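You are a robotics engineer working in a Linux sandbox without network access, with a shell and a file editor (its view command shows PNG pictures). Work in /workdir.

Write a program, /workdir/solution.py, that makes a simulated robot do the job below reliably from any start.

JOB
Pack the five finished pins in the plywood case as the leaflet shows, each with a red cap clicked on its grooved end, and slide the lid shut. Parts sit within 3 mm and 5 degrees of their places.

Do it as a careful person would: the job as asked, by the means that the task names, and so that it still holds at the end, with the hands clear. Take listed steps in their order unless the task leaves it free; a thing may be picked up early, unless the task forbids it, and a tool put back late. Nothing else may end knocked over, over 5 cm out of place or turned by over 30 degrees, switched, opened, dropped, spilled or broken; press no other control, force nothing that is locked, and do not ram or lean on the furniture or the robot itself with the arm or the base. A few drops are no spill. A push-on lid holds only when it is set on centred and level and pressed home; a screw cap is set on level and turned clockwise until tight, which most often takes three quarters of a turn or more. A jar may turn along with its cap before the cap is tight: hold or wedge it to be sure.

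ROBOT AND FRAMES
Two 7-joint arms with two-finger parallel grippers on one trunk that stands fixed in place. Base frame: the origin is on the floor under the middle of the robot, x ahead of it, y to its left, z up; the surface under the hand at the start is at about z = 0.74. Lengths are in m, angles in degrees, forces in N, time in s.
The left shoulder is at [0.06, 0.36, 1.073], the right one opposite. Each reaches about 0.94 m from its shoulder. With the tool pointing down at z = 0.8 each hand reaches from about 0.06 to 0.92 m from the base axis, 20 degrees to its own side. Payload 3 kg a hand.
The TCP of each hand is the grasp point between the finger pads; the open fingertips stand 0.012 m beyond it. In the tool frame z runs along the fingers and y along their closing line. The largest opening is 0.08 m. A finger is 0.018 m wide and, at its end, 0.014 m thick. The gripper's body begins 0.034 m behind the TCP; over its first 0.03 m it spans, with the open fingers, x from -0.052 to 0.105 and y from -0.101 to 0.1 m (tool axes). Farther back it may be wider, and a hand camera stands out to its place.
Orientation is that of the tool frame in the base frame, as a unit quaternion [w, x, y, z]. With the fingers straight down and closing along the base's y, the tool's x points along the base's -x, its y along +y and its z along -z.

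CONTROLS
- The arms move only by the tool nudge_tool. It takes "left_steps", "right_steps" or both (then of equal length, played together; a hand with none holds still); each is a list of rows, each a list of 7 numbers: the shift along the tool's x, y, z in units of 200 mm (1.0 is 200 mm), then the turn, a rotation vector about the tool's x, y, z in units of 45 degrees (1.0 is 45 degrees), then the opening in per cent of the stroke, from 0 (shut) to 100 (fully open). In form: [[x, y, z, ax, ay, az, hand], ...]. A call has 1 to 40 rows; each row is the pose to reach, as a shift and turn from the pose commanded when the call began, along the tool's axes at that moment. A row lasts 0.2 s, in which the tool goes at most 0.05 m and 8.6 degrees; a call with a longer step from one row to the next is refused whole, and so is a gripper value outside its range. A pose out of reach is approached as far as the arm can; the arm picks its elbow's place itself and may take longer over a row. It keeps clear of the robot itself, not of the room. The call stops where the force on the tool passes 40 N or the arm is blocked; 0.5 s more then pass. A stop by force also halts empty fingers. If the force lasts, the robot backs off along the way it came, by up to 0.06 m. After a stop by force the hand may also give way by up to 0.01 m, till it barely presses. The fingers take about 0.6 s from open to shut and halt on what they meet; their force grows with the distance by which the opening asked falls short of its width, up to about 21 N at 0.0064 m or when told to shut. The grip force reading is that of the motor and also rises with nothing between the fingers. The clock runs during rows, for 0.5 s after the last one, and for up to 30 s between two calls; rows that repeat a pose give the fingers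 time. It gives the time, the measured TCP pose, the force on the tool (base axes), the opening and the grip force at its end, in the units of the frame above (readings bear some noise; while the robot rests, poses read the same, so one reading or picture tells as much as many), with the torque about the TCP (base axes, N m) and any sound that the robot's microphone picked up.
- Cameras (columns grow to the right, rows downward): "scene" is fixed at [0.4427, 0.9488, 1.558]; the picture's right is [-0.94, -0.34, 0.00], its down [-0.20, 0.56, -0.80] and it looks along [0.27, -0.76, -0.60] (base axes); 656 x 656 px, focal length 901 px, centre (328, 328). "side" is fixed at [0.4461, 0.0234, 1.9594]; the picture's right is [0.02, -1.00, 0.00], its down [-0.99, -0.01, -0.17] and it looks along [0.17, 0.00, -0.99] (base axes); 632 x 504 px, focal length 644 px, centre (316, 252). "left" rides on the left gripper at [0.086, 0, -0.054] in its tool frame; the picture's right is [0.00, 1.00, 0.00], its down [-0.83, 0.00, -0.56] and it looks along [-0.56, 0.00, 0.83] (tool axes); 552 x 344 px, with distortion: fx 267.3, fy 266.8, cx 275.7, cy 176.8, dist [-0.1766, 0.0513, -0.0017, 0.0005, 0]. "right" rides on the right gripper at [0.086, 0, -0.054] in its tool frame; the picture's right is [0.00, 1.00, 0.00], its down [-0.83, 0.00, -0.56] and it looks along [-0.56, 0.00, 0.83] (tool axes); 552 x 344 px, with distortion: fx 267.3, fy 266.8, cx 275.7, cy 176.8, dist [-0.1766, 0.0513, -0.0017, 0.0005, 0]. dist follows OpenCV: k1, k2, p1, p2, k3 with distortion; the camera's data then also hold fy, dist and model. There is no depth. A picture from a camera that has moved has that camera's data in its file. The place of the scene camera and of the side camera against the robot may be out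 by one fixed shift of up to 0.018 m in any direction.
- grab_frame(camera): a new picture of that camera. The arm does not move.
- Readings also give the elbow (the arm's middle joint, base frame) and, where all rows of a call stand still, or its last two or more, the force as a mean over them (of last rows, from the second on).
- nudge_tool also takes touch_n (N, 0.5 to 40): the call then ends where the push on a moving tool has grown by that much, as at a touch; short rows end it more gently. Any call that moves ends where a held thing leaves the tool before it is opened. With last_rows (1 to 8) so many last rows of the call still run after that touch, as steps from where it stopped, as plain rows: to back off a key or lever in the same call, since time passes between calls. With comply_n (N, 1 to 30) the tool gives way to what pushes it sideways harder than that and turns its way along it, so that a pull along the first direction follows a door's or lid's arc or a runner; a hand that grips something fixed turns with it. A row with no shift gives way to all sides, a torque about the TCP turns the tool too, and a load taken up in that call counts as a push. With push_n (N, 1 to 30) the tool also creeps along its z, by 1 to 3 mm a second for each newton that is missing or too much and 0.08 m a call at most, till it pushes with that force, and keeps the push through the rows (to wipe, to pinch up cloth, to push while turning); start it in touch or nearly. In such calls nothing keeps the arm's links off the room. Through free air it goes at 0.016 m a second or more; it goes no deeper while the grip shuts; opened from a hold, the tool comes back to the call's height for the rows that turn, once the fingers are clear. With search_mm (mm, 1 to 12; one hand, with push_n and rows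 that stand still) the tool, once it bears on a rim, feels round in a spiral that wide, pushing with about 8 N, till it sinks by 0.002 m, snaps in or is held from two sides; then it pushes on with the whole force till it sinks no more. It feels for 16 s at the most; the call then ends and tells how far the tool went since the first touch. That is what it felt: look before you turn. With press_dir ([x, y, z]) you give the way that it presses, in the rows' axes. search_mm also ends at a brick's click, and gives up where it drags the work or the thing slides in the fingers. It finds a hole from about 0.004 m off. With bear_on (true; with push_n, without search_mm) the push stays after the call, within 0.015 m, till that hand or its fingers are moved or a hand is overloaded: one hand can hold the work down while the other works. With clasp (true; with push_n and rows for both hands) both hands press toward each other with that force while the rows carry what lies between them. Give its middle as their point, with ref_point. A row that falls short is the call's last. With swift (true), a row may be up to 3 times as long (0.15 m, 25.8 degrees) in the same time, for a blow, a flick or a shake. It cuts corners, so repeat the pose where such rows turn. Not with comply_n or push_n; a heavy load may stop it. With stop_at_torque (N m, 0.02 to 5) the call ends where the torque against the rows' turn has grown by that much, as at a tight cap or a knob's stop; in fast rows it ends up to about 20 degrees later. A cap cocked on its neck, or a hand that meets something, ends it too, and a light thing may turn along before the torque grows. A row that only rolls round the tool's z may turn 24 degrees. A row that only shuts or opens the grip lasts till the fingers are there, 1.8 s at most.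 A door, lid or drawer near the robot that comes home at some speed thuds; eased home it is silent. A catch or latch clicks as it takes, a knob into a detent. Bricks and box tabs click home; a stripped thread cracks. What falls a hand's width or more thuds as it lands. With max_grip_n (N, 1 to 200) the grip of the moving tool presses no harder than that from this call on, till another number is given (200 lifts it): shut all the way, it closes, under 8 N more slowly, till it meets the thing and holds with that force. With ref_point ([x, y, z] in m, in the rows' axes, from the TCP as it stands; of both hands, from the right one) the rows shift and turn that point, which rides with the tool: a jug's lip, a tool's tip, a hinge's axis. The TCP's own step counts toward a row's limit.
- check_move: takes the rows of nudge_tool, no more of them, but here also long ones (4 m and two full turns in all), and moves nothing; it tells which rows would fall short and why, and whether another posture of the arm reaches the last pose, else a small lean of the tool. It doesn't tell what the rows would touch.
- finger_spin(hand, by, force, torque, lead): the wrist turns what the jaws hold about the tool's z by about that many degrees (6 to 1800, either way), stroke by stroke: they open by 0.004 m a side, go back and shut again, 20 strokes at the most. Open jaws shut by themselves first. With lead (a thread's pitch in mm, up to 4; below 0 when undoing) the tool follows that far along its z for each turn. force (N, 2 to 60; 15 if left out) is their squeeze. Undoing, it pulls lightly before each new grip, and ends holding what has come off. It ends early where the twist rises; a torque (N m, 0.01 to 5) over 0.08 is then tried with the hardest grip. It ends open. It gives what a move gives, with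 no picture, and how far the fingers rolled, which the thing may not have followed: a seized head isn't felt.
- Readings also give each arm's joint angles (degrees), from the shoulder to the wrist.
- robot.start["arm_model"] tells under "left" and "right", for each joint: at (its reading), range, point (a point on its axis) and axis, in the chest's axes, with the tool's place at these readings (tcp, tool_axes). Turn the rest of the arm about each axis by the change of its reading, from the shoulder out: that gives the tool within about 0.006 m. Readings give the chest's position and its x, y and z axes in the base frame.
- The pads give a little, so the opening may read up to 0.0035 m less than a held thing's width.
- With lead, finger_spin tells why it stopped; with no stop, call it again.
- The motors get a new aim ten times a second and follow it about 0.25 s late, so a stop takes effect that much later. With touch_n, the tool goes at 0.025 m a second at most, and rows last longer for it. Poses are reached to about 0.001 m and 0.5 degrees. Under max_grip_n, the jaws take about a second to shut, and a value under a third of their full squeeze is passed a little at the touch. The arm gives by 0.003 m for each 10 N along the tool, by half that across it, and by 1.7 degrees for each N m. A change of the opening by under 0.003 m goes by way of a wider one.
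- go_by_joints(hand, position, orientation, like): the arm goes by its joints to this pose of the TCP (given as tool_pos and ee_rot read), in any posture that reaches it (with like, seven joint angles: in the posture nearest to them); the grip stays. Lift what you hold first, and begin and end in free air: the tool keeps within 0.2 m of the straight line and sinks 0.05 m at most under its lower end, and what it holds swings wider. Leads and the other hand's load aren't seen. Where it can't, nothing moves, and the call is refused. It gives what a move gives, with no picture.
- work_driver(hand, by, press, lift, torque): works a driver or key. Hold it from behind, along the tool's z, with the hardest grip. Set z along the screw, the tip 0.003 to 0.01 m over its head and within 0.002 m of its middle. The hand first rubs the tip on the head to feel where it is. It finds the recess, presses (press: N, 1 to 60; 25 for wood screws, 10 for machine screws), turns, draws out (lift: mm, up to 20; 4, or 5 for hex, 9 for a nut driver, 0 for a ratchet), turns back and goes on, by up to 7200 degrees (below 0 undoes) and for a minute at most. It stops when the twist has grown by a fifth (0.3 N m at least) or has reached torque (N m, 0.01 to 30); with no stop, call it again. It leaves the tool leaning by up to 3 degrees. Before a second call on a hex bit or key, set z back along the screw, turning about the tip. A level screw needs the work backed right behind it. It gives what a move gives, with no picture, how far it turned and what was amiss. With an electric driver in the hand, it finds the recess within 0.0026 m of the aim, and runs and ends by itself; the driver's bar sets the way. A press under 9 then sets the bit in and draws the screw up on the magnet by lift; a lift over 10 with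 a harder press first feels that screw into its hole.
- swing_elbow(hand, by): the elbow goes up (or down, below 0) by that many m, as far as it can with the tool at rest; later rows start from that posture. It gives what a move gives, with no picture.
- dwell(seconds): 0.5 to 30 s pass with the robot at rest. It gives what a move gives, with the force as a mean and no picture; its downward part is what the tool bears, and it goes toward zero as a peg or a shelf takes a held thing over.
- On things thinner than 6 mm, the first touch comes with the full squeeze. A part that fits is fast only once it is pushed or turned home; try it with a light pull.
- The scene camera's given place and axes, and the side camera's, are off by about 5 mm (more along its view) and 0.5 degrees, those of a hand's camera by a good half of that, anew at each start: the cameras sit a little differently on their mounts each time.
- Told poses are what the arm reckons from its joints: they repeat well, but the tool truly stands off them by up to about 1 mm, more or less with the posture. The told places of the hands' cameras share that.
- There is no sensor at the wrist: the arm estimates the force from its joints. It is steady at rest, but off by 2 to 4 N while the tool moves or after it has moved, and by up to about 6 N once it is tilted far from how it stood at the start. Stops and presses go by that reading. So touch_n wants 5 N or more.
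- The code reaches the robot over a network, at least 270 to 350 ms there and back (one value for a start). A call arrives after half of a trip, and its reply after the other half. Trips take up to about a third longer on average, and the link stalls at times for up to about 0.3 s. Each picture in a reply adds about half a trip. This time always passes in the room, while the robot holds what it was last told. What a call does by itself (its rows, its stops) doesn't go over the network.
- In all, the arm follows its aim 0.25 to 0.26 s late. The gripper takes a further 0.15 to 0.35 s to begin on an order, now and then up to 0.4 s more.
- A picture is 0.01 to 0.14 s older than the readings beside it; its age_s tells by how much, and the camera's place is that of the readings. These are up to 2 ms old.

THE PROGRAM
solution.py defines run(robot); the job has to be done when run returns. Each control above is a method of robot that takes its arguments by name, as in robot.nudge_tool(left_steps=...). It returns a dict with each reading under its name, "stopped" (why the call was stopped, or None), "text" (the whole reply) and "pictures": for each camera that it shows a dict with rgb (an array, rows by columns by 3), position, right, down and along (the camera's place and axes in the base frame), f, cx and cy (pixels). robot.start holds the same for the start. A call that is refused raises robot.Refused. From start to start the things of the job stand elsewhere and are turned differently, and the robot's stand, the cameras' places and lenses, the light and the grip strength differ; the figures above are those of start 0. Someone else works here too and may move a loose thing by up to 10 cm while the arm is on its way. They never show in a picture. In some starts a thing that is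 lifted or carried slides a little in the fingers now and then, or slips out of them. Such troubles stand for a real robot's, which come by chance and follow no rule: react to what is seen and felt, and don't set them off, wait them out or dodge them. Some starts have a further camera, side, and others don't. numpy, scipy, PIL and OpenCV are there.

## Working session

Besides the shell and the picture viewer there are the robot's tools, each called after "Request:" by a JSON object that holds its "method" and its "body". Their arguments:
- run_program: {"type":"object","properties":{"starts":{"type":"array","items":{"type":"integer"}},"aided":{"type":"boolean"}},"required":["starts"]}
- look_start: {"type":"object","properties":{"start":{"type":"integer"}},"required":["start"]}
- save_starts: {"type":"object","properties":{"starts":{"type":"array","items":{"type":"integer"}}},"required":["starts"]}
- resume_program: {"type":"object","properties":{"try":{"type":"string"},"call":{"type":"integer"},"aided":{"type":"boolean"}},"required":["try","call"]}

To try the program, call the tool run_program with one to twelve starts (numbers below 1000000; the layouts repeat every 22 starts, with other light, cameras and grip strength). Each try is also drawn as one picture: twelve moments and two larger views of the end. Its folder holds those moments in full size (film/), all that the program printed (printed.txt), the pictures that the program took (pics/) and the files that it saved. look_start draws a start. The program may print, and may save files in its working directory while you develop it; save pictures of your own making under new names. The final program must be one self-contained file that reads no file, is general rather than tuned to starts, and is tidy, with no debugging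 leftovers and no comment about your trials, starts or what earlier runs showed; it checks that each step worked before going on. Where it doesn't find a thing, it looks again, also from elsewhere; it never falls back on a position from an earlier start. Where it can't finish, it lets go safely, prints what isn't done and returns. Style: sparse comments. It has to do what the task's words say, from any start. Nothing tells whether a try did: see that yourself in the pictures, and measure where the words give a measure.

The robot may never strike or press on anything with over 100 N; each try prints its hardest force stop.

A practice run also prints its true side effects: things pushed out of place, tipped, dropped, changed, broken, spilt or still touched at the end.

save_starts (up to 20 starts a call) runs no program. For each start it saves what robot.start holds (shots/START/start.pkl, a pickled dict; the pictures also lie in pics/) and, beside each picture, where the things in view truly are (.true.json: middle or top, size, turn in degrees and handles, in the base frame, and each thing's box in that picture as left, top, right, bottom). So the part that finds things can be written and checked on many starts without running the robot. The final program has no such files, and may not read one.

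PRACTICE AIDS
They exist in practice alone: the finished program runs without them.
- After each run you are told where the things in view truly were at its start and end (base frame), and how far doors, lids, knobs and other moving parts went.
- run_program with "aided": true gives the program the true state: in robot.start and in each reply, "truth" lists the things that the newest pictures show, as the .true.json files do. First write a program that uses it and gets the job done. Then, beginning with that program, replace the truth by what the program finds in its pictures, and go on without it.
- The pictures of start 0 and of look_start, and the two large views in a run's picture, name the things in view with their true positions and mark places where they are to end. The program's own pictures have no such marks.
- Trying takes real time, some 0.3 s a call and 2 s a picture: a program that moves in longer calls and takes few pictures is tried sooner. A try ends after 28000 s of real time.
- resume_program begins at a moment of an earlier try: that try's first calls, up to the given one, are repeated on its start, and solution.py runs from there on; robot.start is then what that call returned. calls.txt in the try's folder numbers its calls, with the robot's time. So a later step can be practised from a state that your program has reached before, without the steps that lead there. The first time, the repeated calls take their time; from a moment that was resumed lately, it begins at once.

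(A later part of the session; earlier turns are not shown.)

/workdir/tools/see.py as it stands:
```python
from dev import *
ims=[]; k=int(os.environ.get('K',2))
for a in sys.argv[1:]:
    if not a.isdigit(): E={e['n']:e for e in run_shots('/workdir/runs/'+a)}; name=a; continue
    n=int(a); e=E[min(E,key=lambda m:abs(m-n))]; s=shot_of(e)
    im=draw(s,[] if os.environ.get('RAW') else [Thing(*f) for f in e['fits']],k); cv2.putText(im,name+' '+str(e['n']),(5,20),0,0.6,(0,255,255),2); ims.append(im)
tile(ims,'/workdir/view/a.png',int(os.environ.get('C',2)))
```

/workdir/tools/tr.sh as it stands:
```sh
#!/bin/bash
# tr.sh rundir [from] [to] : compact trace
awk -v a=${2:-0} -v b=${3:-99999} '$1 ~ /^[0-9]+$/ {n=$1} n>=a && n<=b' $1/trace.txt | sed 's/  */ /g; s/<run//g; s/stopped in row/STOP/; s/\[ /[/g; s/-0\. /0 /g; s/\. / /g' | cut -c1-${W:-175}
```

Request:
{"method": "run_program", "body": {"starts": [220,221,222,223,224,225,226,227,228,229,230,231]}}

```text
start 220: the program ran to its end; ended at 706 s after 316 calls; force stops 0; side effects: none; picture: runs/039_start220/film.png
truly, at the start (base frame, m): plywood case middle [0.792, -0.037, 0.769], turned -96.0 degrees; beech comb middle [0.912, -0.25, 0.75], turned -95.0 degrees; black comb middle [0.847, 0.217, 0.748], turned -91.0 degrees; beech comb middle [0.847, -0.279, 0.75], turned -111.0 degrees; black comb middle [0.881, 0.178, 0.748], turned -89.0 degrees; finished steel pin middle [0.72, 0.37, 0.823], turned -78.0 degrees; finished steel pin middle [0.73, 0.326, 0.823], turned -78.0 degrees; finished steel pin middle [0.739, 0.282, 0.823], turned -78.0 degrees; finished steel pin middle [0.749, 0.238, 0.823], turned -78.0 degrees; finished steel pin middle [0.758, 0.194, 0.823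], turned -78.0 degrees; sliding plywood lid middle [0.666, -0.317, 0.752], turned -100.0 degrees; red end cap middle [0.57, 0.32, 0.749], turned -119.0 degrees; red end cap middle [0.557, 0.226, 0.749], turned -90.0 degrees; red end cap middle [0.591, 0.239, 0.749], turned -77.0 degrees; red end cap middle [0.581, 0.14, 0.749], turned -96.0 degrees; red end cap middle [0.631, 0.091, 0.749], turned -105.0 degrees
truly, at the end (base frame, m): plywood case middle [0.791, -0.037, 0.769], turned -96.0 degrees; beech comb middle [0.753, -0.033, 0.756], turned -96.0 degrees; black comb middle [0.829, -0.041, 0.775], turned 84.0 degrees; beech comb middle [0.828, -0.041, 0.756], turned -96.0 degrees; black comb middle [0.753, -0.033, 0.775], turned 84.0 degrees; finished steel pin middle [0.797, 0.027, 0.766], turned -96.0 degrees; finished steel pin middle [0.783, -0.101, 0.766], turned -96.0 degrees; finished steel pin middle [0.794, -0.005, 0.766], turned -96.0 degrees; finished steel pin middle [0.787, -0.069, 0.766], turned -96.0 degrees; finished steel pin middle [0.79, -0.037, 0.766], turned -96.0 degrees; sliding plywood lid middle [0.786, -0.036, 0.798], turned -96.0 degrees; red end cap middle [0.856, -0.076, 0.766], turned -96.0 degrees; red end cap middle [0.852, -0.107, 0.766], turned -96.0 degrees; red end cap middle [0.863, -0.012, 0.766], turned -96.0 degrees; red end cap middle [0.866, 0.02, 0.766], turned -96.0 degrees; red end cap middle [0.859, -0.044, 0.766], turned -96.0 degrees

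start 221: the program ran to its end; ended at 658 s after 308 calls; force stops 0; side effects: none; picture: runs/039_start221/film.png
truly, at the start (base frame, m): plywood case middle [0.751, -0.005, 0.769], turned -105.0 degrees; beech comb middle [0.789, -0.263, 0.75], turned -87.0 degrees; black comb middle [0.837, 0.239, 0.748], turned -89.0 degrees; beech comb middle [0.849, -0.267, 0.75], turned -95.0 degrees; black comb middle [0.919, 0.182, 0.748], turned -115.0 degrees; finished steel pin middle [0.739, 0.336, 0.823], turned -83.0 degrees; finished steel pin middle [0.744, 0.291, 0.823], turned -83.0 degrees; finished steel pin middle [0.75, 0.246, 0.823], turned -83.0 degrees; finished steel pin middle [0.755, 0.202, 0.823], turned -83.0 degrees; finished steel pin middle [0.76, 0.157, 0.823], turned -83.0 degrees; sliding plywood lid middle [0.661, -0.351, 0.752], turned -76.0 degrees; red end cap middle [0.555, 0.202, 0.749], turned -107.0 degrees; red end cap middle [0.607, 0.297, 0.749], turned -100.0 degrees; red end cap middle [0.558, 0.162, 0.749], turned -83.0 degrees; red end cap middle [0.66, 0.259, 0.749], turned -119.0 degrees; red end cap middle [0.594, 0.078, 0.749], turned -56.0 degrees
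truly, at the end (base frame, m): plywood case middle [0.752, -0.007, 0.769], turned -106.0 degrees; beech comb middle [0.789, -0.017, 0.756], turned -106.0 degrees; black comb middle [0.788, -0.017, 0.775], turned -106.0 degrees; beech comb middle [0.715, 0.004, 0.756], turned -106.0 degrees; black comb middle [0.715, 0.004, 0.775], turned -106.0 degrees; finished steel pin middle [0.767, 0.056, 0.766], turned -106.0 degrees; finished steel pin middle [0.732, -0.067, 0.766], turned -106.0 degrees; finished steel pin middle [0.757, 0.025, 0.766], turned -106.0 degrees; finished steel pin middle [0.74, -0.037, 0.766], turned -106.0 degrees; finished steel pin middle [0.749, -0.006, 0.766], turned -106.0 degrees; sliding plywood lid middle [0.748, -0.005, 0.798], turned -105.0 degrees; red end cap middle [0.824, 0.007, 0.766], turned -106.0 degrees; red end cap middle [0.833, 0.037, 0.766], turned -106.0 degrees; red end cap middle [0.806, -0.055, 0.766], turned -106.0 degrees; red end cap middle [0.798, -0.086, 0.766], turned -106.0 degrees; red end cap middle [0.816, -0.025, 0.766], turned 74.0 degrees

start 222: the program ran to its end; ended at 716 s after 331 calls; force stops 0; side effects: none; picture: runs/039_start222/film.png
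truly, at the start (base frame, m): plywood case middle [0.75, -0.029, 0.769], turned -82.0 degrees; beech comb middle [0.877, -0.288, 0.75], turned -85.0 degrees; black comb middle [0.84, 0.199, 0.748], turned -97.0 degrees; beech comb middle [0.811, -0.281, 0.75], turned -97.0 degrees; black comb middle [0.923, 0.235, 0.748], turned -112.0 degrees; finished steel pin middle [0.755, 0.339, 0.823], turned -98.0 degrees; finished steel pin middle [0.75, 0.294, 0.823], turned -98.0 degrees; finished steel pin middle [0.744, 0.25, 0.823], turned -98.0 degrees; finished steel pin middle [0.738, 0.205, 0.823], turned -98.0 degrees; finished steel pin middle [0.732, 0.161, 0.823], turned -98.0 degrees; sliding plywood lid middle [0.657, -0.329, 0.752], turned -65.0 degrees; red end cap middle [0.576, 0.327, 0.749], turned -120.0 degrees; red end cap middle [0.628, 0.324, 0.749], turned -62.0 degrees; red end cap middle [0.559, 0.199, 0.749], turned -92.0 degrees; red end cap middle [0.588, 0.137, 0.749], turned -122.0 degrees; red end cap middle [0.648, 0.147, 0.749], turned -53.0 degrees
truly, at the end (base frame, m): plywood case middle [0.749, -0.03, 0.769], turned -82.0 degrees; beech comb middle [0.712, -0.035, 0.756], turned -82.0 degrees; black comb middle [0.787, -0.025, 0.775], turned 98.0 degrees; beech comb middle [0.787, -0.025, 0.756], turned -82.0 degrees; black comb middle [0.712, -0.035, 0.775], turned 98.0 degrees; finished steel pin middle [0.737, 0.033, 0.766], turned -82.0 degrees; finished steel pin middle [0.754, -0.094, 0.766], turned -82.0 degrees; finished steel pin middle [0.741, 0.001, 0.766], turned -82.0 degrees; finished steel pin middle [0.75, -0.062, 0.766], turned -82.0 degrees; finished steel pin middle [0.746, -0.03, 0.766], turned -82.0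 degrees; sliding plywood lid middle [0.745, -0.031, 0.798], turned -82.0 degrees; red end cap middle [0.806, 0.043, 0.766], turned -82.0 degrees; red end cap middle [0.823, -0.084, 0.766], turned -82.0 degrees; red end cap middle [0.819, -0.053, 0.766], turned -82.0 degrees; red end cap middle [0.81, 0.011, 0.766], turned -82.0 degrees; red end cap middle [0.814, -0.021, 0.766], turned 98.0 degrees
[76] Setback: the cap did not click.

start 223: the program ran to its end; ended at 678 s after 308 calls; force stops 0; side effects: none; picture: runs/039_start223/film.png
truly, at the start (base frame, m): plywood case middle [0.785, -0.041, 0.769], turned -85.0 degrees; beech comb middle [0.79, -0.299, 0.75], turned -89.0 degrees; black comb middle [0.836, 0.186, 0.748], turned -83.0 degrees; beech comb middle [0.865, -0.248, 0.75], turned -75.0 degrees; black comb middle [0.881, 0.212, 0.748], turned -86.0 degrees; finished steel pin middle [0.735, 0.314, 0.823], turned -84.0 degrees; finished steel pin middle [0.74, 0.269, 0.823], turned -84.0 degrees; finished steel pin middle [0.745, 0.224, 0.823], turned -84.0 degrees; finished steel pin middle [0.75, 0.18, 0.823], turned -84.0 degrees; finished steel pin middle [0.755, 0.135, 0.823], turned -84.0 degrees; sliding plywood lid middle [0.642, -0.281, 0.752], turned -92.0 degrees; red end cap middle [0.58, 0.256, 0.749], turned -106.0 degrees; red end cap middle [0.618, 0.327, 0.749], turned -81.0 degrees; red end cap middle [0.574, 0.176, 0.749], turned -123.0 degrees; red end cap middle [0.565, 0.113, 0.749], turned -68.0 degrees; red end cap middle [0.619, 0.191, 0.749], turned -60.0 degrees
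truly, at the end (base frame, m): plywood case middle [0.785, -0.041, 0.769], turned -85.0 degrees; beech comb middle [0.823, -0.038, 0.756], turned -85.0 degrees; black comb middle [0.823, -0.038, 0.775], turned -85.0 degrees; beech comb middle [0.748, -0.044, 0.756], turned -85.0 degrees; black comb middle [0.747, -0.044, 0.775], turned -85.0 degrees; finished steel pin middle [0.778, 0.023, 0.766], turned -85.0 degrees; finished steel pin middle [0.789, -0.105, 0.766], turned -85.0 degrees; finished steel pin middle [0.78, -0.009, 0.766], turned -85.0 degrees; finished steel pin middle [0.786, -0.073, 0.766], turned -85.0 degrees; finished steel pin middle [0.783, -0.041, 0.766], turned -85.0 degrees; sliding plywood lid middle [0.781, -0.041, 0.798], turned -85.0 degrees; red end cap middle [0.855, -0.067, 0.766], turned -85.0 degrees; red end cap middle [0.852, -0.035, 0.766], turned -85.0 degrees; red end cap middle [0.846, 0.028, 0.766], turned -85.0 degrees; red end cap middle [0.849, -0.003, 0.766], turned -85.0 degrees; red end cap middle [0.857, -0.099, 0.766], turned -85.0 degrees

start 224: the program ran to its end; ended at 878 s after 382 calls; force stops 0; side effects: none; picture: runs/039_start224/film.png
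truly, at the start (base frame, m): plywood case middle [0.78, -0.031, 0.769], turned -86.0 degrees; beech comb middle [0.798, -0.233, 0.75], turned -91.0 degrees; black comb middle [0.839, 0.193, 0.748], turned -93.0 degrees; beech comb middle [0.898, -0.234, 0.75], turned -61.0 degrees; black comb middle [0.895, 0.17, 0.748], turned -73.0 degrees; finished steel pin middle [0.77, 0.309, 0.823], turned -110.0 degrees; finished steel pin middle [0.755, 0.266, 0.823], turned -110.0 degrees; finished steel pin middle [0.739, 0.224, 0.823], turned -110.0 degrees; finished steel pin middle [0.724, 0.182, 0.823], turned -110.0 degrees; finished steel pin middle [0.708, 0.14, 0.823], turned -110.0 degrees; sliding plywood lid middle [0.626, -0.323, 0.752], turned -89.0 degrees; red end cap middle [0.557, 0.293, 0.749], turned -71.0 degrees; red end cap middle [0.576, 0.201, 0.749], turned -93.0 degrees; red end cap middle [0.605, 0.282, 0.749], turned -57.0 degrees; red end cap middle [0.633, 0.223, 0.749], turned -91.0 degrees; red end cap middle [0.613, 0.095, 0.749], turned -56.0 degrees
truly, at the end (base frame, m): plywood case middle [0.907, -0.02, 0.769], turned -86.0 degrees; beech comb middle [0.945, -0.017, 0.756], turned -86.0 degrees; black comb middle [0.945, -0.017, 0.775], turned 94.0 degrees; beech comb middle [0.869, -0.022, 0.756], turned 94.0 degrees; black comb middle [0.869, -0.022, 0.775], turned -86.0 degrees; finished steel pin middle [0.9, 0.044, 0.766], turned -86.0 degrees; finished steel pin middle [0.908, -0.084, 0.766], turned -86.0 degrees; finished steel pin middle [0.903, 0.012, 0.766], turned -86.0 degrees; finished steel pin middle [0.906, -0.052, 0.766], turned -86.0 degrees; finished steel pin middle [0.903, -0.02, 0.766], turned -86.0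 degrees; sliding plywood lid middle [0.774, -0.028, 0.797], turned -86.0 degrees; red end cap middle [0.971, 0.017, 0.766], turned -86.0 degrees; red end cap middle [0.969, 0.048, 0.766], turned -86.0 degrees; red end cap middle [0.975, -0.047, 0.766], turned -86.0 degrees; red end cap middle [0.977, -0.079, 0.766], turned -86.0 degrees; red end cap middle [0.972, -0.015, 0.766], turned 94.0 degrees
[105] Setback: the capped pin has shifted in the fingers.
[155] Setback: the capped pin has shifted in the fingers.
[178] Setback: not all is in its place after the capped pin was let go.
[224] Setback: the capped pin has shifted in the fingers.

start 225: the program ran to its end; ended at 726 s after 324 calls; force stops 0; side effects: none; picture: runs/039_start225/film.png
truly, at the start (base frame, m): plywood case middle [0.755, -0.014, 0.769], turned -82.0 degrees; beech comb middle [0.889, -0.251, 0.75], turned -92.0 degrees; black comb middle [0.842, 0.245, 0.748], turned -95.0 degrees; beech comb middle [0.833, -0.265, 0.75], turned -108.0 degrees; black comb middle [0.886, 0.149, 0.748], turned -95.0 degrees; finished steel pin middle [0.744, 0.392, 0.823], turned -83.0 degrees; finished steel pin middle [0.749, 0.347, 0.823], turned -83.0 degrees; finished steel pin middle [0.754, 0.303, 0.823], turned -83.0 degrees; finished steel pin middle [0.76, 0.258, 0.823], turned -83.0 degrees; finished steel pin middle [0.765, 0.213, 0.823], turned -83.0 degrees; sliding plywood lid middle [0.68, -0.323, 0.752], turned -82.0 degrees; red end cap middle [0.674, 0.275, 0.749], turned -123.0 degrees; red end cap middle [0.589, 0.277, 0.749], turned -111.0 degrees; red end cap middle [0.595, 0.139, 0.749], turned -60.0 degrees; red end cap middle [0.572, 0.191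, 0.749], turned -112.0 degrees; red end cap middle [0.568, 0.081, 0.749], turned -63.0 degrees
truly, at the end (base frame, m): plywood case middle [0.754, -0.015, 0.769], turned -82.0 degrees; beech comb middle [0.716, -0.021, 0.756], turned -82.0 degrees; black comb middle [0.791, -0.01, 0.775], turned -82.0 degrees; beech comb middle [0.792, -0.01, 0.756], turned -82.0 degrees; black comb middle [0.716, -0.021, 0.775], turned -82.0 degrees; finished steel pin middle [0.742, 0.047, 0.766], turned -82.0 degrees; finished steel pin middle [0.76, -0.079, 0.766], turned -82.0 degrees; finished steel pin middle [0.747, 0.016, 0.766], turned -82.0 degrees; finished steel pin middle [0.755, -0.048, 0.766], turned -82.0 degrees; finished steel pin middle [0.751, -0.016, 0.766], turned -82.0 degrees; sliding plywood lid middle [0.749, -0.016, 0.798], turned -82.0 degrees; red end cap middle [0.823, -0.038, 0.766], turned -82.0 degrees; red end cap middle [0.828, -0.07, 0.766], turned -82.0 degrees; red end cap middle [0.815, 0.025, 0.766], turned -82.0 degrees; red end cap middle [0.81, 0.057, 0.766], turned -82.0 degrees; red end cap middle [0.819, -0.006, 0.766], turned -82.0 degrees
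[103] Setback: the hand met something on the way into the case.

start 226: the program ran to its end; ended at 701 s after 314 calls; force stops 0; side effects: none; picture: runs/039_start226/film.png
truly, at the start (base frame, m): plywood case middle [0.798, -0.045, 0.769], turned -89.0 degrees; beech comb middle [0.904, -0.251, 0.75], turned -106.0 degrees; black comb middle [0.849, 0.226, 0.748], turned -93.0 degrees; beech comb middle [0.795, -0.291, 0.75], turned -88.0 degrees; black comb middle [0.919, 0.233, 0.748], turned -67.0 degrees; finished steel pin middle [0.757, 0.337, 0.823], turned -84.0 degrees; finished steel pin middle [0.761, 0.292, 0.823], turned -84.0 degrees; finished steel pin middle [0.766, 0.247, 0.823], turned -84.0 degrees; finished steel pin middle [0.771, 0.202, 0.823], turned -84.0 degrees; finished steel pin middle [0.776, 0.158, 0.823], turned -84.0 degrees; sliding plywood lid middle [0.646, -0.347, 0.752], turned -75.0 degrees; red end cap middle [0.557, 0.307, 0.749], turned -97.0 degrees; red end cap middle [0.685, 0.166, 0.749], turned -61.0 degrees; red end cap middle [0.585, 0.128, 0.749], turned -121.0 degrees; red end cap middle [0.588, 0.208, 0.749], turned -61.0 degrees; red end cap middle [0.592, 0.17, 0.749], turned -59.0 degrees
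truly, at the end (base frame, m): plywood case middle [0.798, -0.044, 0.769], turned -89.0 degrees; beech comb middle [0.76, -0.045, 0.756], turned -88.0 degrees; black comb middle [0.836, -0.043, 0.775], turned -89.0 degrees; beech comb middle [0.836, -0.043, 0.756], turned -89.0 degrees; black comb middle [0.76, -0.045, 0.775], turned -89.0 degrees; finished steel pin middle [0.796, 0.02, 0.766], turned -89.0 degrees; finished steel pin middle [0.799, -0.108, 0.766], turned -89.0 degrees; finished steel pin middle [0.796, -0.012, 0.766], turned -89.0 degrees; finished steel pin middle [0.798, -0.076, 0.766], turned -89.0 degrees; finished steel pin middle [0.797, -0.044, 0.766], turned -89.0 degrees; sliding plywood lid middle [0.794, -0.044, 0.798], turned -89.0 degrees; red end cap middle [0.865, 0.022, 0.766], turned -89.0 degrees; red end cap middle [0.868, -0.106, 0.766], turned -89.0 degrees; red end cap middle [0.867, -0.074, 0.766], turned -89.0 degrees; red end cap middle [0.865, -0.01, 0.766], turned 92.0 degrees; red end cap middle [0.866, -0.042, 0.766], turned -89.0 degrees

start 227: the program ran to its end; ended at 692 s after 312 calls; force stops 0; side effects: none; picture: runs/039_start227/film.png
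truly, at the start (base frame, m): plywood case middle [0.754, 0.006, 0.769], turned -82.0 degrees; beech comb middle [0.888, -0.263, 0.75], turned -92.0 degrees; black comb middle [0.842, 0.266, 0.748], turned -88.0 degrees; beech comb middle [0.837, -0.271, 0.75], turned -82.0 degrees; black comb middle [0.904, 0.202, 0.748], turned -81.0 degrees; finished steel pin middle [0.763, 0.381, 0.823], turned -92.0 degrees; finished steel pin middle [0.762, 0.336, 0.823], turned -92.0 degrees; finished steel pin middle [0.76, 0.291, 0.823], turned -92.0 degrees; finished steel pin middle [0.758, 0.246, 0.823], turned -92.0 degrees; finished steel pin middle [0.756, 0.201, 0.823], turned -92.0 degrees; sliding plywood lid middle [0.688, -0.335, 0.752], turned -91.0 degrees; red end cap middle [0.56, 0.284, 0.749], turned -65.0 degrees; red end cap middle [0.55, 0.202, 0.749], turned -94.0 degrees; red end cap middle [0.646, 0.254, 0.749], turned -103.0 degrees; red end cap middle [0.682, 0.158, 0.749], turned -89.0 degrees; red end cap middle [0.616, 0.144, 0.749], turned -66.0 degrees
truly, at the end (base frame, m): plywood case middle [0.755, 0.008, 0.769], turned -81.0 degrees; beech comb middle [0.717, 0.002, 0.756], turned -81.0 degrees; black comb middle [0.792, 0.014, 0.775], turned 99.0 degrees; beech comb middle [0.792, 0.014, 0.756], turned -81.0 degrees; black comb middle [0.717, 0.002, 0.775], turned -81.0 degrees; finished steel pin middle [0.744, 0.071, 0.766], turned -81.0 degrees; finished steel pin middle [0.763, -0.056, 0.766], turned -81.0 degrees; finished steel pin middle [0.748, 0.039, 0.766], turned -81.0 degrees; finished steel pin middle [0.759, -0.024, 0.766], turned -81.0 degrees; finished steel pin middle [0.755, 0.008, 0.766], turned -81.0 degrees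; sliding plywood lid middle [0.75, 0.007, 0.798], turned -81.0 degrees; red end cap middle [0.812, 0.082, 0.766], turned -81.0 degrees; red end cap middle [0.816, 0.05, 0.766], turned -81.0 degrees; red end cap middle [0.832, -0.045, 0.766], turned -81.0 degrees; red end cap middle [0.823, 0.019, 0.766], turned 99.0 degrees; red end cap middle [0.828, -0.013, 0.766], turned 99.0 degrees

start 228: the program ran to its end; ended at 678 s after 304 calls; force stops 0; side effects: none; picture: runs/039_start228/film.png
truly, at the start (base frame, m): plywood case middle [0.78, -0.042, 0.769], turned -81.0 degrees; beech comb middle [0.8, -0.266, 0.75], turned -95.0 degrees; black comb middle [0.846, 0.202, 0.748], turned -84.0 degrees; beech comb middle [0.903, -0.279, 0.75], turned -89.0 degrees; black comb middle [0.886, 0.193, 0.748], turned -90.0 degrees; finished steel pin middle [0.744, 0.306, 0.823], turned -83.0 degrees; finished steel pin middle [0.749, 0.261, 0.823], turned -83.0 degrees; finished steel pin middle [0.755, 0.217, 0.823], turned -83.0 degrees; finished steel pin middle [0.76, 0.172, 0.823], turned -83.0 degrees; finished steel pin middle [0.765, 0.127, 0.823], turned -83.0 degrees; sliding plywood lid middle [0.671, -0.312, 0.752], turned -79.0 degrees; red end cap middle [0.624, 0.333, 0.749], turned -70.0 degrees; red end cap middle [0.722, 0.362, 0.749], turned -79.0 degrees; red end cap middle [0.565, 0.173, 0.749], turned -122.0 degrees; red end cap middle [0.607, 0.088, 0.749], turned -76.0 degrees; red end cap middle [0.646, 0.173, 0.749], turned -97.0 degrees
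truly, at the end (base frame, m): plywood case middle [0.78, -0.042, 0.769], turned -81.0 degrees; beech comb middle [0.817, -0.036, 0.756], turned -81.0 degrees; black comb middle [0.817, -0.036, 0.775], turned -81.0 degrees; beech comb middle [0.742, -0.048, 0.756], turned -81.0 degrees; black comb middle [0.742, -0.048, 0.775], turned -81.0 degrees; finished steel pin middle [0.767, 0.021, 0.766], turned -81.0 degrees; finished steel pin middle [0.787, -0.106, 0.766], turned -81.0 degrees; finished steel pin middle [0.771, -0.011, 0.766], turned -81.0 degrees; finished steel pin middle [0.782, -0.074, 0.766], turned -81.0 degrees; finished steel pin middle [0.776, -0.042, 0.766], turned -81.0 degrees; sliding plywood lid middle [0.775, -0.043, 0.798], turned -81.0 degrees; red end cap middle [0.85, -0.063, 0.766], turned 99.0 degrees; red end cap middle [0.855, -0.095, 0.766], turned -81.0 degrees; red end cap middle [0.845, -0.031, 0.766], turned 99.0 degrees; red end cap middle [0.835, 0.032, 0.766], turned -81.0 degrees; long beech block middle [0.753, 0.215, 0.756], turned -84.0 degrees

start 229: the program ran to its end; ended at 686 s after 312 calls; force stops 0; side effects: none; picture: runs/039_start229/film.png
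truly, at the start (base frame, m): plywood case middle [0.832, 0.0, 0.769], turned -91.0 degrees; beech comb middle [0.778, -0.215, 0.75], turned -78.0 degrees; black comb middle [0.83, 0.217, 0.748], turned -90.0 degrees; beech comb middle [0.843, -0.253, 0.75], turned -98.0 degrees; black comb middle [0.894, 0.258, 0.748], turned -91.0 degrees; finished steel pin middle [0.697, 0.328, 0.823], turned -86.0 degrees; finished steel pin middle [0.7, 0.283, 0.823], turned -86.0 degrees; finished steel pin middle [0.703, 0.238, 0.823], turned -86.0 degrees; finished steel pin middle [0.706, 0.193, 0.823], turned -86.0 degrees; finished steel pin middle [0.709, 0.149, 0.823], turned -86.0 degrees; sliding plywood lid middle [0.64, -0.317, 0.752], turned -81.0 degrees; red end cap middle [0.576, 0.361, 0.749], turned -103.0 degrees; red end cap middle [0.588, 0.318, 0.749], turned -85.0 degrees; red end cap middle [0.559, 0.19, 0.749], turned -86.0 degrees; red end cap middle [0.608, 0.234, 0.749], turned -118.0 degrees; red end cap middle [0.704, 0.045, 0.749], turned -115.0 degrees
truly, at the end (base frame, m): plywood case middle [0.818, -0.002, 0.769], turned -91.0 degrees; beech comb middle [0.856, -0.003, 0.756], turned -91.0 degrees; black comb middle [0.856, -0.003, 0.775], turned -91.0 degrees; beech comb middle [0.78, -0.001, 0.756], turned -91.0 degrees; black comb middle [0.78, -0.001, 0.775], turned -91.0 degrees; finished steel pin middle [0.816, 0.062, 0.766], turned -91.0 degrees; finished steel pin middle [0.814, -0.066, 0.766], turned -91.0 degrees; finished steel pin middle [0.816, 0.03, 0.766], turned -91.0 degrees; finished steel pin middle [0.814, -0.034, 0.766], turned -91.0 degrees; finished steel pin middle [0.814, -0.002, 0.766], turned -91.0 degrees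; sliding plywood lid middle [0.813, -0.002, 0.798], turned -91.0 degrees; red end cap middle [0.885, 0.029, 0.766], turned -91.0 degrees; red end cap middle [0.883, -0.035, 0.766], turned -91.0 degrees; red end cap middle [0.885, 0.061, 0.766], turned -91.0 degrees; red end cap middle [0.883, -0.067, 0.766], turned -91.0 degrees; red end cap middle [0.883, -0.003, 0.766], turned -91.0 degrees

start 230: the program ran to its end; ended at 991 s after 423 calls; force stops 0; side effects: none; picture: runs/039_start230/film.png
truly, at the start (base frame, m): plywood case middle [0.791, -0.032, 0.769], turned -90.0 degrees; beech comb middle [0.806, -0.263, 0.75], turned -86.0 degrees; black comb middle [0.823, 0.24, 0.748], turned -71.0 degrees; beech comb middle [0.889, -0.269, 0.75], turned -112.0 degrees; black comb middle [0.937, 0.241, 0.748], turned -88.0 degrees; finished steel pin middle [0.719, 0.305, 0.823], turned -89.0 degrees; finished steel pin middle [0.72, 0.26, 0.823], turned -89.0 degrees; finished steel pin middle [0.72, 0.215, 0.823], turned -89.0 degrees; finished steel pin middle [0.72, 0.17, 0.823], turned -89.0 degrees; finished steel pin middle [0.721, 0.125, 0.823], turned -89.0 degrees; sliding plywood lid middle [0.643, -0.253, 0.752], turned -95.0 degrees; red end cap middle [0.583, 0.238, 0.749], turned -91.0 degrees; red end cap middle [0.626, 0.288, 0.749], turned -60.0 degrees; red end cap middle [0.584, 0.274, 0.749], turned -124.0 degrees; red end cap middle [0.555, 0.155, 0.749], turned -97.0 degrees; red end cap middle [0.555, 0.113, 0.749], turned -80.0 degrees
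truly, at the end (base frame, m): plywood case middle [0.724, -0.047, 0.769], turned -90.0 degrees; beech comb middle [0.762, -0.047, 0.756], turned -90.0 degrees; black comb middle [0.762, -0.047, 0.775], turned -90.0 degrees; beech comb middle [0.686, -0.047, 0.756], turned -90.0 degrees; black comb middle [0.686, -0.047, 0.775], turned -90.0 degrees; finished steel pin middle [0.724, 0.017, 0.766], turned -90.0 degrees; finished steel pin middle [0.724, -0.111, 0.766], turned -90.0 degrees; finished steel pin middle [0.724, -0.015, 0.766], turned -90.0 degrees; finished steel pin middle [0.725, -0.079, 0.766], turned -90.0 degrees; finished steel pin middle [0.725, -0.047, 0.766], turned 90.0 degrees; sliding plywood lid middle [0.72, -0.047, 0.798], turned -90.0 degrees; red end cap middle [0.794, -0.079, 0.766], turned 90.0 degrees; red end cap middle [0.793, 0.017, 0.766], turned -90.0 degrees; red end cap middle [0.794, -0.047, 0.766], turned -92.0 degrees; red end cap middle [0.793, -0.015, 0.766], turned -90.0 degrees; red end cap middle [0.793, -0.111, 0.766], turned -90.0 degrees
[247] Setback: the capped pin left the fingers.
[332] Setback: not all is in its place after the black comb was let go.

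start 231: the program ran to its end; ended at 692 s after 308 calls; force stops 0; side effects: none; picture: runs/039_start231/film.png
truly, at the start (base frame, m): plywood case middle [0.789, -0.021, 0.769], turned -106.0 degrees; beech comb middle [0.797, -0.297, 0.75], turned -92.0 degrees; black comb middle [0.847, 0.243, 0.748], turned -87.0 degrees; beech comb middle [0.845, -0.273, 0.75], turned -91.0 degrees; black comb middle [0.919, 0.207, 0.748], turned -87.0 degrees; finished steel pin middle [0.727, 0.335, 0.823], turned -79.0 degrees; finished steel pin middle [0.735, 0.291, 0.823], turned -79.0 degrees; finished steel pin middle [0.744, 0.247, 0.823], turned -79.0 degrees; finished steel pin middle [0.753, 0.202, 0.823], turned -79.0 degrees; finished steel pin middle [0.761, 0.158, 0.823], turned -79.0 degrees; sliding plywood lid middle [0.655, -0.293, 0.752], turned -108.0 degrees; red end cap middle [0.619, 0.349, 0.749], turned -83.0 degrees; red end cap middle [0.591, 0.282, 0.749], turned -99.0 degrees; red end cap middle [0.568, 0.222, 0.749], turned -66.0 degrees; red end cap middle [0.638, 0.213, 0.749], turned -109.0 degrees; red end cap middle [0.597, 0.089, 0.749], turned -51.0 degrees
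truly, at the end (base frame, m): plywood case middle [0.789, -0.022, 0.769], turned -105.0 degrees; beech comb middle [0.826, -0.032, 0.756], turned -105.0 degrees; black comb middle [0.826, -0.032, 0.775], turned 75.0 degrees; beech comb middle [0.752, -0.012, 0.756], turned -105.0 degrees; black comb middle [0.752, -0.012, 0.775], turned -105.0 degrees; finished steel pin middle [0.806, 0.04, 0.766], turned -105.0 degrees; finished steel pin middle [0.772, -0.084, 0.766], turned -105.0 degrees; finished steel pin middle [0.797, 0.009, 0.766], turned -105.0 degrees; finished steel pin middle [0.781, -0.053, 0.766], turned -105.0 degrees; finished steel pin middle [0.789, -0.022, 0.766], turned -105.0 degrees; sliding plywood lid middle [0.785, -0.02, 0.798], turned -105.0 degrees; red end cap middle [0.847, -0.071, 0.766], turned -105.0 degrees; red end cap middle [0.839, -0.102, 0.766], turned -105.0 degrees; red end cap middle [0.864, -0.009, 0.766], turned -105.0 degrees; red end cap middle [0.873, 0.022, 0.766], turned -105.0 degrees; red end cap middle [0.856, -0.04, 0.766], turned 75.0 degrees
```

```bash
cd /workdir; W=200 tools/tr.sh runs/039_start224 358 400
```

```text
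358 816.9 l lower_comb<pack_comb [637.4 -32.8 47 ] yaw -82.7 [-6.3 -1 ] w 11.0 F [-0.1 -4.4 6.7] q 23 48 12 94 -7 36 -46 
359 818.7 l set_jaws<let_go<pack_comb [637.4 -32.7 47 ] yaw -82.7 [-6.2 -1.1] w 18.9 F [-0.5 0.2 0.4] q 23 48 12 94 -7 36 -46 
360 820.8 l let_go<pack_comb [635.7 -23.8 102.4] yaw -82.7 [-6.9 -0.9] w 18.9 F [0.6 -1.3 0 ] q 20 40 14 97 -6 39 -48 
361 824.9 l pack_comb [621 -56.5 135.2] yaw 7.3 [0.1 0.2] w 18.9 F [0.3 1.5 -0.8] q 40 39 -4 90 3 50 42 
362 LOOK l check_packed<pack_comb drift [-0.4 0 -0.1]
 fit confirm<check_packed<pack_comb case [677.3 -45.1 0 0 0 7 ] d [-0.6 4 0 0 0 -0.3] 0.94 
 fit offset<sits<review capped pin [600.2 -54 26.5 -123.9 -7.5 -123.5] d [-0.3 -0.5 -1.6 0 -0.2 0 ] 0.82 
 fit offset<sits<review black comb [639.5 -49.4 27 -0.1 0.2 7 ] d [0 0.4 0 -0.1 0.2 0 ] 0.93 
 SNAP 362 lid 9
363 831.7 l travel<park<go [499.2 479.3 311.2] yaw 0.2 [0.2 0 ] w 18.9 F [1.2 0.7 0.8] q 16 -17 -30 138 -10 57 -7 
364 835.9 r travel<go<grasp [554.2 -325.8 69.9] yaw 90.7 [0.1 -0.1] w 40.0 F [-1.1 -0.1 -0.2] q 9 20 -5 138 5 22 -90 
365 LOOK r confirm<grasp<take drift [-0.2 -0.4 0.1]
 fit confirm<grasp<take lid [626.2 -322.2 0 0 0 1.2] d [1.6 1.1 0 0 0 0 ] 0.93 
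366 838.0 r grasp<take<tackle [555 -323.8 48.7] yaw 91.1 [0.1 -0.1] w 40.0 F [-0.8 1.1 -1.1] q 9 24 -4 137 5 20 -91 
367 840.0 r grasp<take<tackle [554.5 -323.8 19.5] yaw 91.1 [0.1 -0.1] w 40.0 F [-2 -0.6 1 ] q 8 28 -3 136 5 16 -91 
368 841.5 r set_jaws<close_on<grasp [554.4 -323.8 19.6] yaw 91.1 [0.1 -0.1] w 15.6 F [0.3 0.1 0.4] q 8 28 -3 136 6 16 -91 
369 843.4 r lift<take<tackle [554.7 -323.2 59.4] yaw 91.1 [0.2 0 ] w 15.6 F [0.4 -0.1 -2.5] q 9 22 -4 137 4 21 -90 
370 846.9 r travel<go<hover [670.7 -45.2 124.9] yaw 97.1 [-0.1 -0.1] w 15.6 F [-0.3 0.7 -1.8] q 26 38 1 94 -1 47 -69 
371 LOOK r hover<shut_lid drift [-0.2 0 -0.1]
 fit check_load<hover<shut_lid lid [741.8 -35.7 105.8 0.4 -0.1 7 ] d [-0.4 -0.2 -0.6 0 -0.5 0 ] 0.91 
 fit confirm<hover<shut_lid case [677.1 -45.2 0 0 0 7.3] d [-0.2 -0.1 0 0 0 0.3] 0.92 
372 852.2 r shut_lid [441.6 -76.3 80.8] yaw 97.4 [-1.1 2.2] w 15.6 F [-0.6 -0.5 -1.1] q 33 17 3 140 -1 25 -60 
373 854.0 r shut_lid [442.5 -75.9 71.3] yaw 97.4 [-0.5 1.2] w 15.6 F [0.9 -0.1 1.8] q 33 18 3 141 -2 23 -60 
374 861.7 r shut_lid [602.8 -54.5 66 ] yaw 97.1 [-0.7 -0.1] w 15.6 F [-4.5 -1.4 7.1] q 29 35 1 110 -2 35 -66 
375 LOOK r shut_lid drift [-0.4 -0.1 0.2]
 fit confirm<shut_lid case [680.2 -47.5 0 0 0 8.3] d [2.8 -2.6 0 0 0 1 ] 0.72 
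 fit offset<sits<shut_lid lid [675.1 -48.6 46.7 0.1 -0.5 7.5] d [-1 -0.3 0.5 0.1 -0.5 -0.8] 0.83 
376 866.8 r push_home<shut_lid [702.5 -32.6 65.6] yaw 93.5 [-0.6 -0.1] w 15.6 F [-4.9 0.5 6.8] q 28 50 -1 82 0 48 -66 
377 869.4 r set_jaws<let_go<shut_lid [702.6 -32.7 66 ] yaw 93.5 [-0.6 -0.1] w 31.7 F [0.6 -0.8 -0.6] q 28 50 -1 83 0 48 -66 
378 871.6 r let_go<shut_lid [703.9 -32.2 133.4] yaw 93.5 [-0.4 0.6] w 31.7 F [1 -0.5 -0.3] q 27 44 0 82 0 54 -66 
379 LOOK r check_packed<shut_lid drift [-0.4 -0.1 0 ]
 fit confirm<check_packed<shut_lid case [779.2 -31.8 0 0 0 3.8] d [-1.4 -1 0 0 0 -0.5] 0.64 
 fit find<confirm<check_packed case [770.6 -22.3 0 0 0 4.3] d [-3.4 -0.9 0 0 0 0.3] 0.45 
 fit offset<sits<review lid [775 -31.5 47.1 0 0 3.8] d [0 0.5 0.9 0 0 -0.1] 0.83 
380 874.2 r set_jaws<let_go<draw_back [703.9 -32.2 133.2] yaw 93.5 [-0.4 0.6] w 31.7 F [-0.6 -0.3 -0.9] q 27 44 0 82 0 54 -66 
381 875.8 r let_go<draw_back<finish [703.7 -32 162.8] yaw 93.5 [-0.4 0.6] w 31.7 F [-0.1 -1.5 -0.7] q 27 42 0 82 0 57 -66 
382 877.5 r rise<draw_back<finish [704.1 -32.1 225 ] yaw 93.5 [-0.5 0.5] w 31.7 F [-0.5 0 -0.3] q 27 37 0 80 0 64 -66 
```

View /workdir/runs/039_start224/film.png

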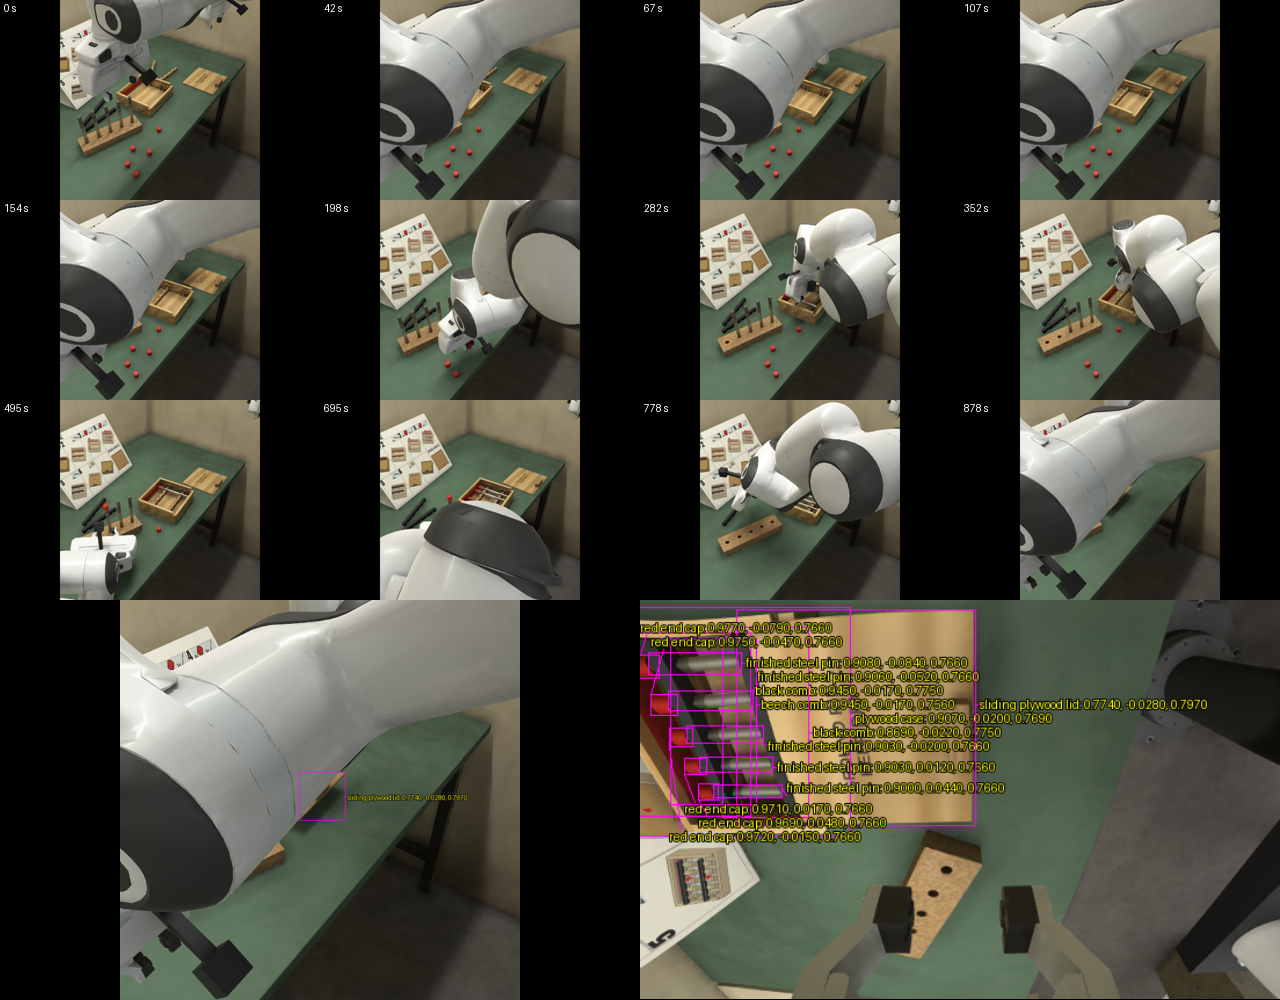

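```bash
cd /workdir; for r in runs/039_start22[0-35-9] runs/039_start23* runs/038*; do echo -n "$r "; grep -A3 "r shut_lid" $r/trace.txt | grep -v SNAP | tail -4 | head -4 | sed 's/  */ /g' | cut -c1-150 | grep -v LOOK | sed 's/fit confirm<shut_lid<run//; s/fit offset<sits<shut_lid//' | tr '\n' '|' | cut -c1-330; echo; done; K=1.4 C=2 ./py tools/see.py 039_start224 362 371 375 379
```

```text
runs/039_start220   case [672.5 -46.6 0. 0. -0. 7.1] d [ 2.5 0.2 -0. 0. -0. 0.3] 0.97 |  lid [666.6 -47.6 46.6 0.1 -0.3 6.8] d [-1.8 -0.2 0.4 0.1 -0.3 -0.3] 0.95 |310 695.7 r push_home<shut_lid<run [715.6 -27.7 65.3] yaw 84.3 [-0.5 0.6] w 15.6 F [-1.4 0.5 3.8] q 23 53 5 77 -5 51 -55 |

runs/039_start221   case [668.3 -61. 0. -0. 0. 6.1] d [ 1. -0.3 0. -0. -0. 0.2] 0.97 |  lid [664.7 -61.3 45.8 -0.2 0.3 6. ] d [ 0.6 0. -0.4 -0.2 0.3 -0.1] 0.92 |302 649.2 r push_home<shut_lid<run [678.9 14.5 66.3] yaw 74.6 [-1.3 0.9] w 15.5 F [-0.4 -2.7 -0.4] q 34 51 -4 80 3 50 -45 |

runs/039_start222   case [691.1 -27.6 0. -0. 0. 8. ] d [ 2.1 -0.2 -0. 0. -0. 0.2] 0.97 |  lid [686. -28.5 46.5 0. -0.3 7.7] d [-0.9 -0.1 0.3 0. -0.3 -0.2] 0.89 |325 706.2 r push_home<shut_lid<run [674.6 -40.6 66. ] yaw 97.9 [-1. 0.1] w 15.7 F [-1.2 0.5 1.8] q 28 45 -1 91 0 44 -70 |

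runs/039_start223   case [680.4 -44.9 0. 0. 0. 5.7] d [ 2.7 0.1 -0. 0. -0. 0. ] 0.99 |  lid [675.3 -46.1 46.4 0.1 -0.3 5.4] d [-1. -0.7 0.2 0.1 -0.3 -0.3] 0.93 |302 668.0 r push_home<shut_lid<run [709.8 -46.4 65.4] yaw 94.8 [-0.8 0.5] w 15.6 F [-3.8 0.8 3.5] q 24 50 2 82 -3 49 -67 |

runs/039_start225   case [680.9 -40.1 0. 0. 0. 18.1] d [ 2.3 -0.4 0. 0. -0. 0.1] 0.96 |  lid [675.9 -41.7 46.6 0.1 -0.3 17.9] d [-1. 0. 0.4 0.1 -0.3 -0.2] 0.88 |318 715.9 r push_home<shut_lid<run [678.8 -24.9 66.4] yaw 97.9 [0.1 0.7] w 15.9 F [-4.6 -1.4 4.9] q 26 47 3 88 -3 46 -68 |

runs/039_start226   case [687.5 -31.9 0. -0. 0. -0.5] d [ 0.8 0. 0. 0. -0. -0.2] 1.00 |  lid [683.1 -31.4 45.7 -0.2 0.1 -0.3] d [-0.2 0.5 -0.5 -0.2 0.1 0.2] 0.85 |308 690.9 r push_home<shut_lid<run [722.2 -45.5 65.7] yaw 91.3 [-1.3 0.3] w 15.8 F [-4.8 1.7 2.6] q 28 53 -3 77 1 51 -66 |

runs/039_start227   case [696. 8.6 0. 0. 0. 6.6] d [ 0.7 0.8 -0. 0. -0. -0.2] 0.98 |  lid [692.3 8. 45.7 -0.1 0.1 6.5] d [ 0.5 -0.1 -0.5 -0.1 0.1 -0.1] 0.92 |306 681.6 r push_home<shut_lid<run [679.3 -2.7 65.9] yaw 98.9 [-1.1 -0. ] w 16.0 F [-5.2 0.3 2.8] q 32 49 -3 84 2 47 -70 |

runs/039_start228   case [675.7 -46.1 0. 0. 0. 7.1] d [ 0.4 -0.1 0. -0. -0. 0.1] 0.93 |  lid [672. -46.3 46. -0.1 0.1 7. ] d [ 0.6 0.2 -0.2 -0.1 0.1 -0.1] 0.96 |298 668.3 r push_home<shut_lid<run [704.5 -53.4 65.4] yaw 99.1 [-0.7 0.4] w 15.6 F [-5. -0.2 7. ] q 24 49 2 84 -3 47 -72 |

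runs/039_start229   case [708.6 -18.5 0. 0. -0. 0.7] d [ 3.4 0.1 0. 0. -0. 0.4] 0.98 |  lid [702.2 -19.3 47.1 0. -0.3 0.5] d [-2.2 -0.7 0.9 0. -0.3 -0.2] 0.95 |306 675.4 r push_home<shut_lid<run [742.1 -0.2 66.1] yaw 89.0 [-0.2 0.8] w 15.7 F [-5.6 -1.9 7.1] q 28 62 -1 60 1 59 -62 |

runs/039_start230   case [691.9 -23.2 0. 0. -0. -0.5] d [ 1.9 0.1 0. 0. -0. -0.2] 0.99 |  lid [686.8 -23. 46.6 0.1 -0.2 -0.6] d [-0.8 0.2 0.4 0.1 -0.2 -0.2] 0.94 |417 980.8 r push_home<shut_lid<run [647.8 -45.2 66.6] yaw 90.1 [-0.6 0.2] w 15.7 F [-3.5 2.2 2.3] q 9 44 22 98 -23 43 -48 |

runs/039_start231   case [675.2 -35.2 0. 0. 0. 6.3] d [ 1. 1.4 0. 0. -0. -0.3] 0.91 |  lid [671.4 -35.9 45.5 -0.3 0.3 6.4] d [ 0.4 -0.2 -0.7 -0.3 0.3 0.1] 0.90 |302 682.2 r push_home<shut_lid<run [716. -0.1 66.2] yaw 74.7 [-0.7 0.3] w 15.5 F [-4.3 0.7 2. ] q 27 56 2 72 -3 53 -44 |

runs/038_start102   case [702.6 9.8 0. 0. 0. -23.5] d [ 1.6 -0.3 0. 0. -0. -0. ] 0.99 |  lid [698.4 11.2 46.5 -0. -0.2 -23.6] d [-0.2 -0.3 0.3 0. -0.2 -0.1] 0.95 |348 794.0 r push_home<shut_lid<run [713.3 13.9 66.3] yaw 62.3 [0.2 0.3] w 15.6 F [-3.3 0.4 6. ] q 32 57 -4 70 4 53 -35 |

runs/038_start103   case [658.3 -31.1 0. 0. -0. 18. ] d [ 1.1 -0.7 0. 0. -0. 0.2] 0.93 |  lid [654.1 -32.7 46.6 0.2 -0.3 17.8] d [-0.3 -0.2 0.4 0.1 -0.3 -0.1] 0.93 |371 815.3 r push_home<shut_lid<run [675.8 -2.6 65.8] yaw 86.5 [-1.6 0.5] w 15.7 F [0.3 0.2 0.1] q 28 49 2 84 -4 48 -54 |

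runs/038_start104   case [703.5 19.4 0. 0. -0. -22.1] d [ 2.2 -0.3 0. 0. -0. 0.4] 0.95 |  lid [697.8 20.6 46.3 -0.1 -0.5 -22.4] d [-1.5 -1. 0.1 -0. -0.6 -0.3] 0.89 |303 674.0 r push_home<shut_lid<run [721.8 -0.6 65.9] yaw 68.4 [-1.1 0.9] w 15.6 F [-1.5 2.8 2.3] q 35 58 -10 68 10 56 -44 |

runs/038_start106   case [683.1 -12.8 0. 0. 0. -11.9] d [ 1.3 0.3 0. 0. -0. -0.8] 0.99 |  lid [678.8 -11.6 45.8 -0.1 -0. -11.5] d [-0.2 0.2 -0.4 -0.1 -0. 0.4] 0.85 |362 786.3 r push_home<shut_lid<run [702.2 -14.5 65.6] yaw 82.2 [-1.1 -0.1] w 15.7 F [-5.1 3.5 -0.4] q 30 52 -2 79 0 50 -54 |

runs/038_start107   case [680.6 -48.1 0. -0. 0. 8.1] d [ 2.3 -0.2 -0. 0. -0. 0.5] 0.99 |  lid [675.5 -49.2 46.3 0.1 -0.3 8. ] d [-1. -0.3 0.1 0.1 -0.3 -0.2] 0.95 |435 969.7 r push_home<shut_lid<run [687. -53.1 65.7] yaw 98.2 [-0.8 0.5] w 15.6 F [-3. 0. 3.2] q 28 46 -2 89 2 45 -73 |

runs/038_start109   case [669.8 -59.1 0. -0. -0. 6.9] d [ 2. 0. -0. 0. -0. 0.1] 1.00 |  lid [664.3 -59.8 46.6 0.1 -0.3 6.6] d [-1.2 -0.1 0.4 0. -0.3 -0.3] 0.91 |304 671.2 r push_home<shut_lid<run [733.2 -49.4 66.1] yaw 91.3 [-1. 1.] w 15.8 F [-5.9 -0.4 3.2] q 24 55 1 74 -2 53 -65 |
Traceback (most recent call last):
  File "/workdir/tools/see.py", line 2, in <module>
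    ims=[]; k=int(os.environ.get('K',2))
              ~~~^^^^^^^^^^^^^^^^^^^^^^^
ValueError: invalid literal for int() with base 10: '1.4'
```

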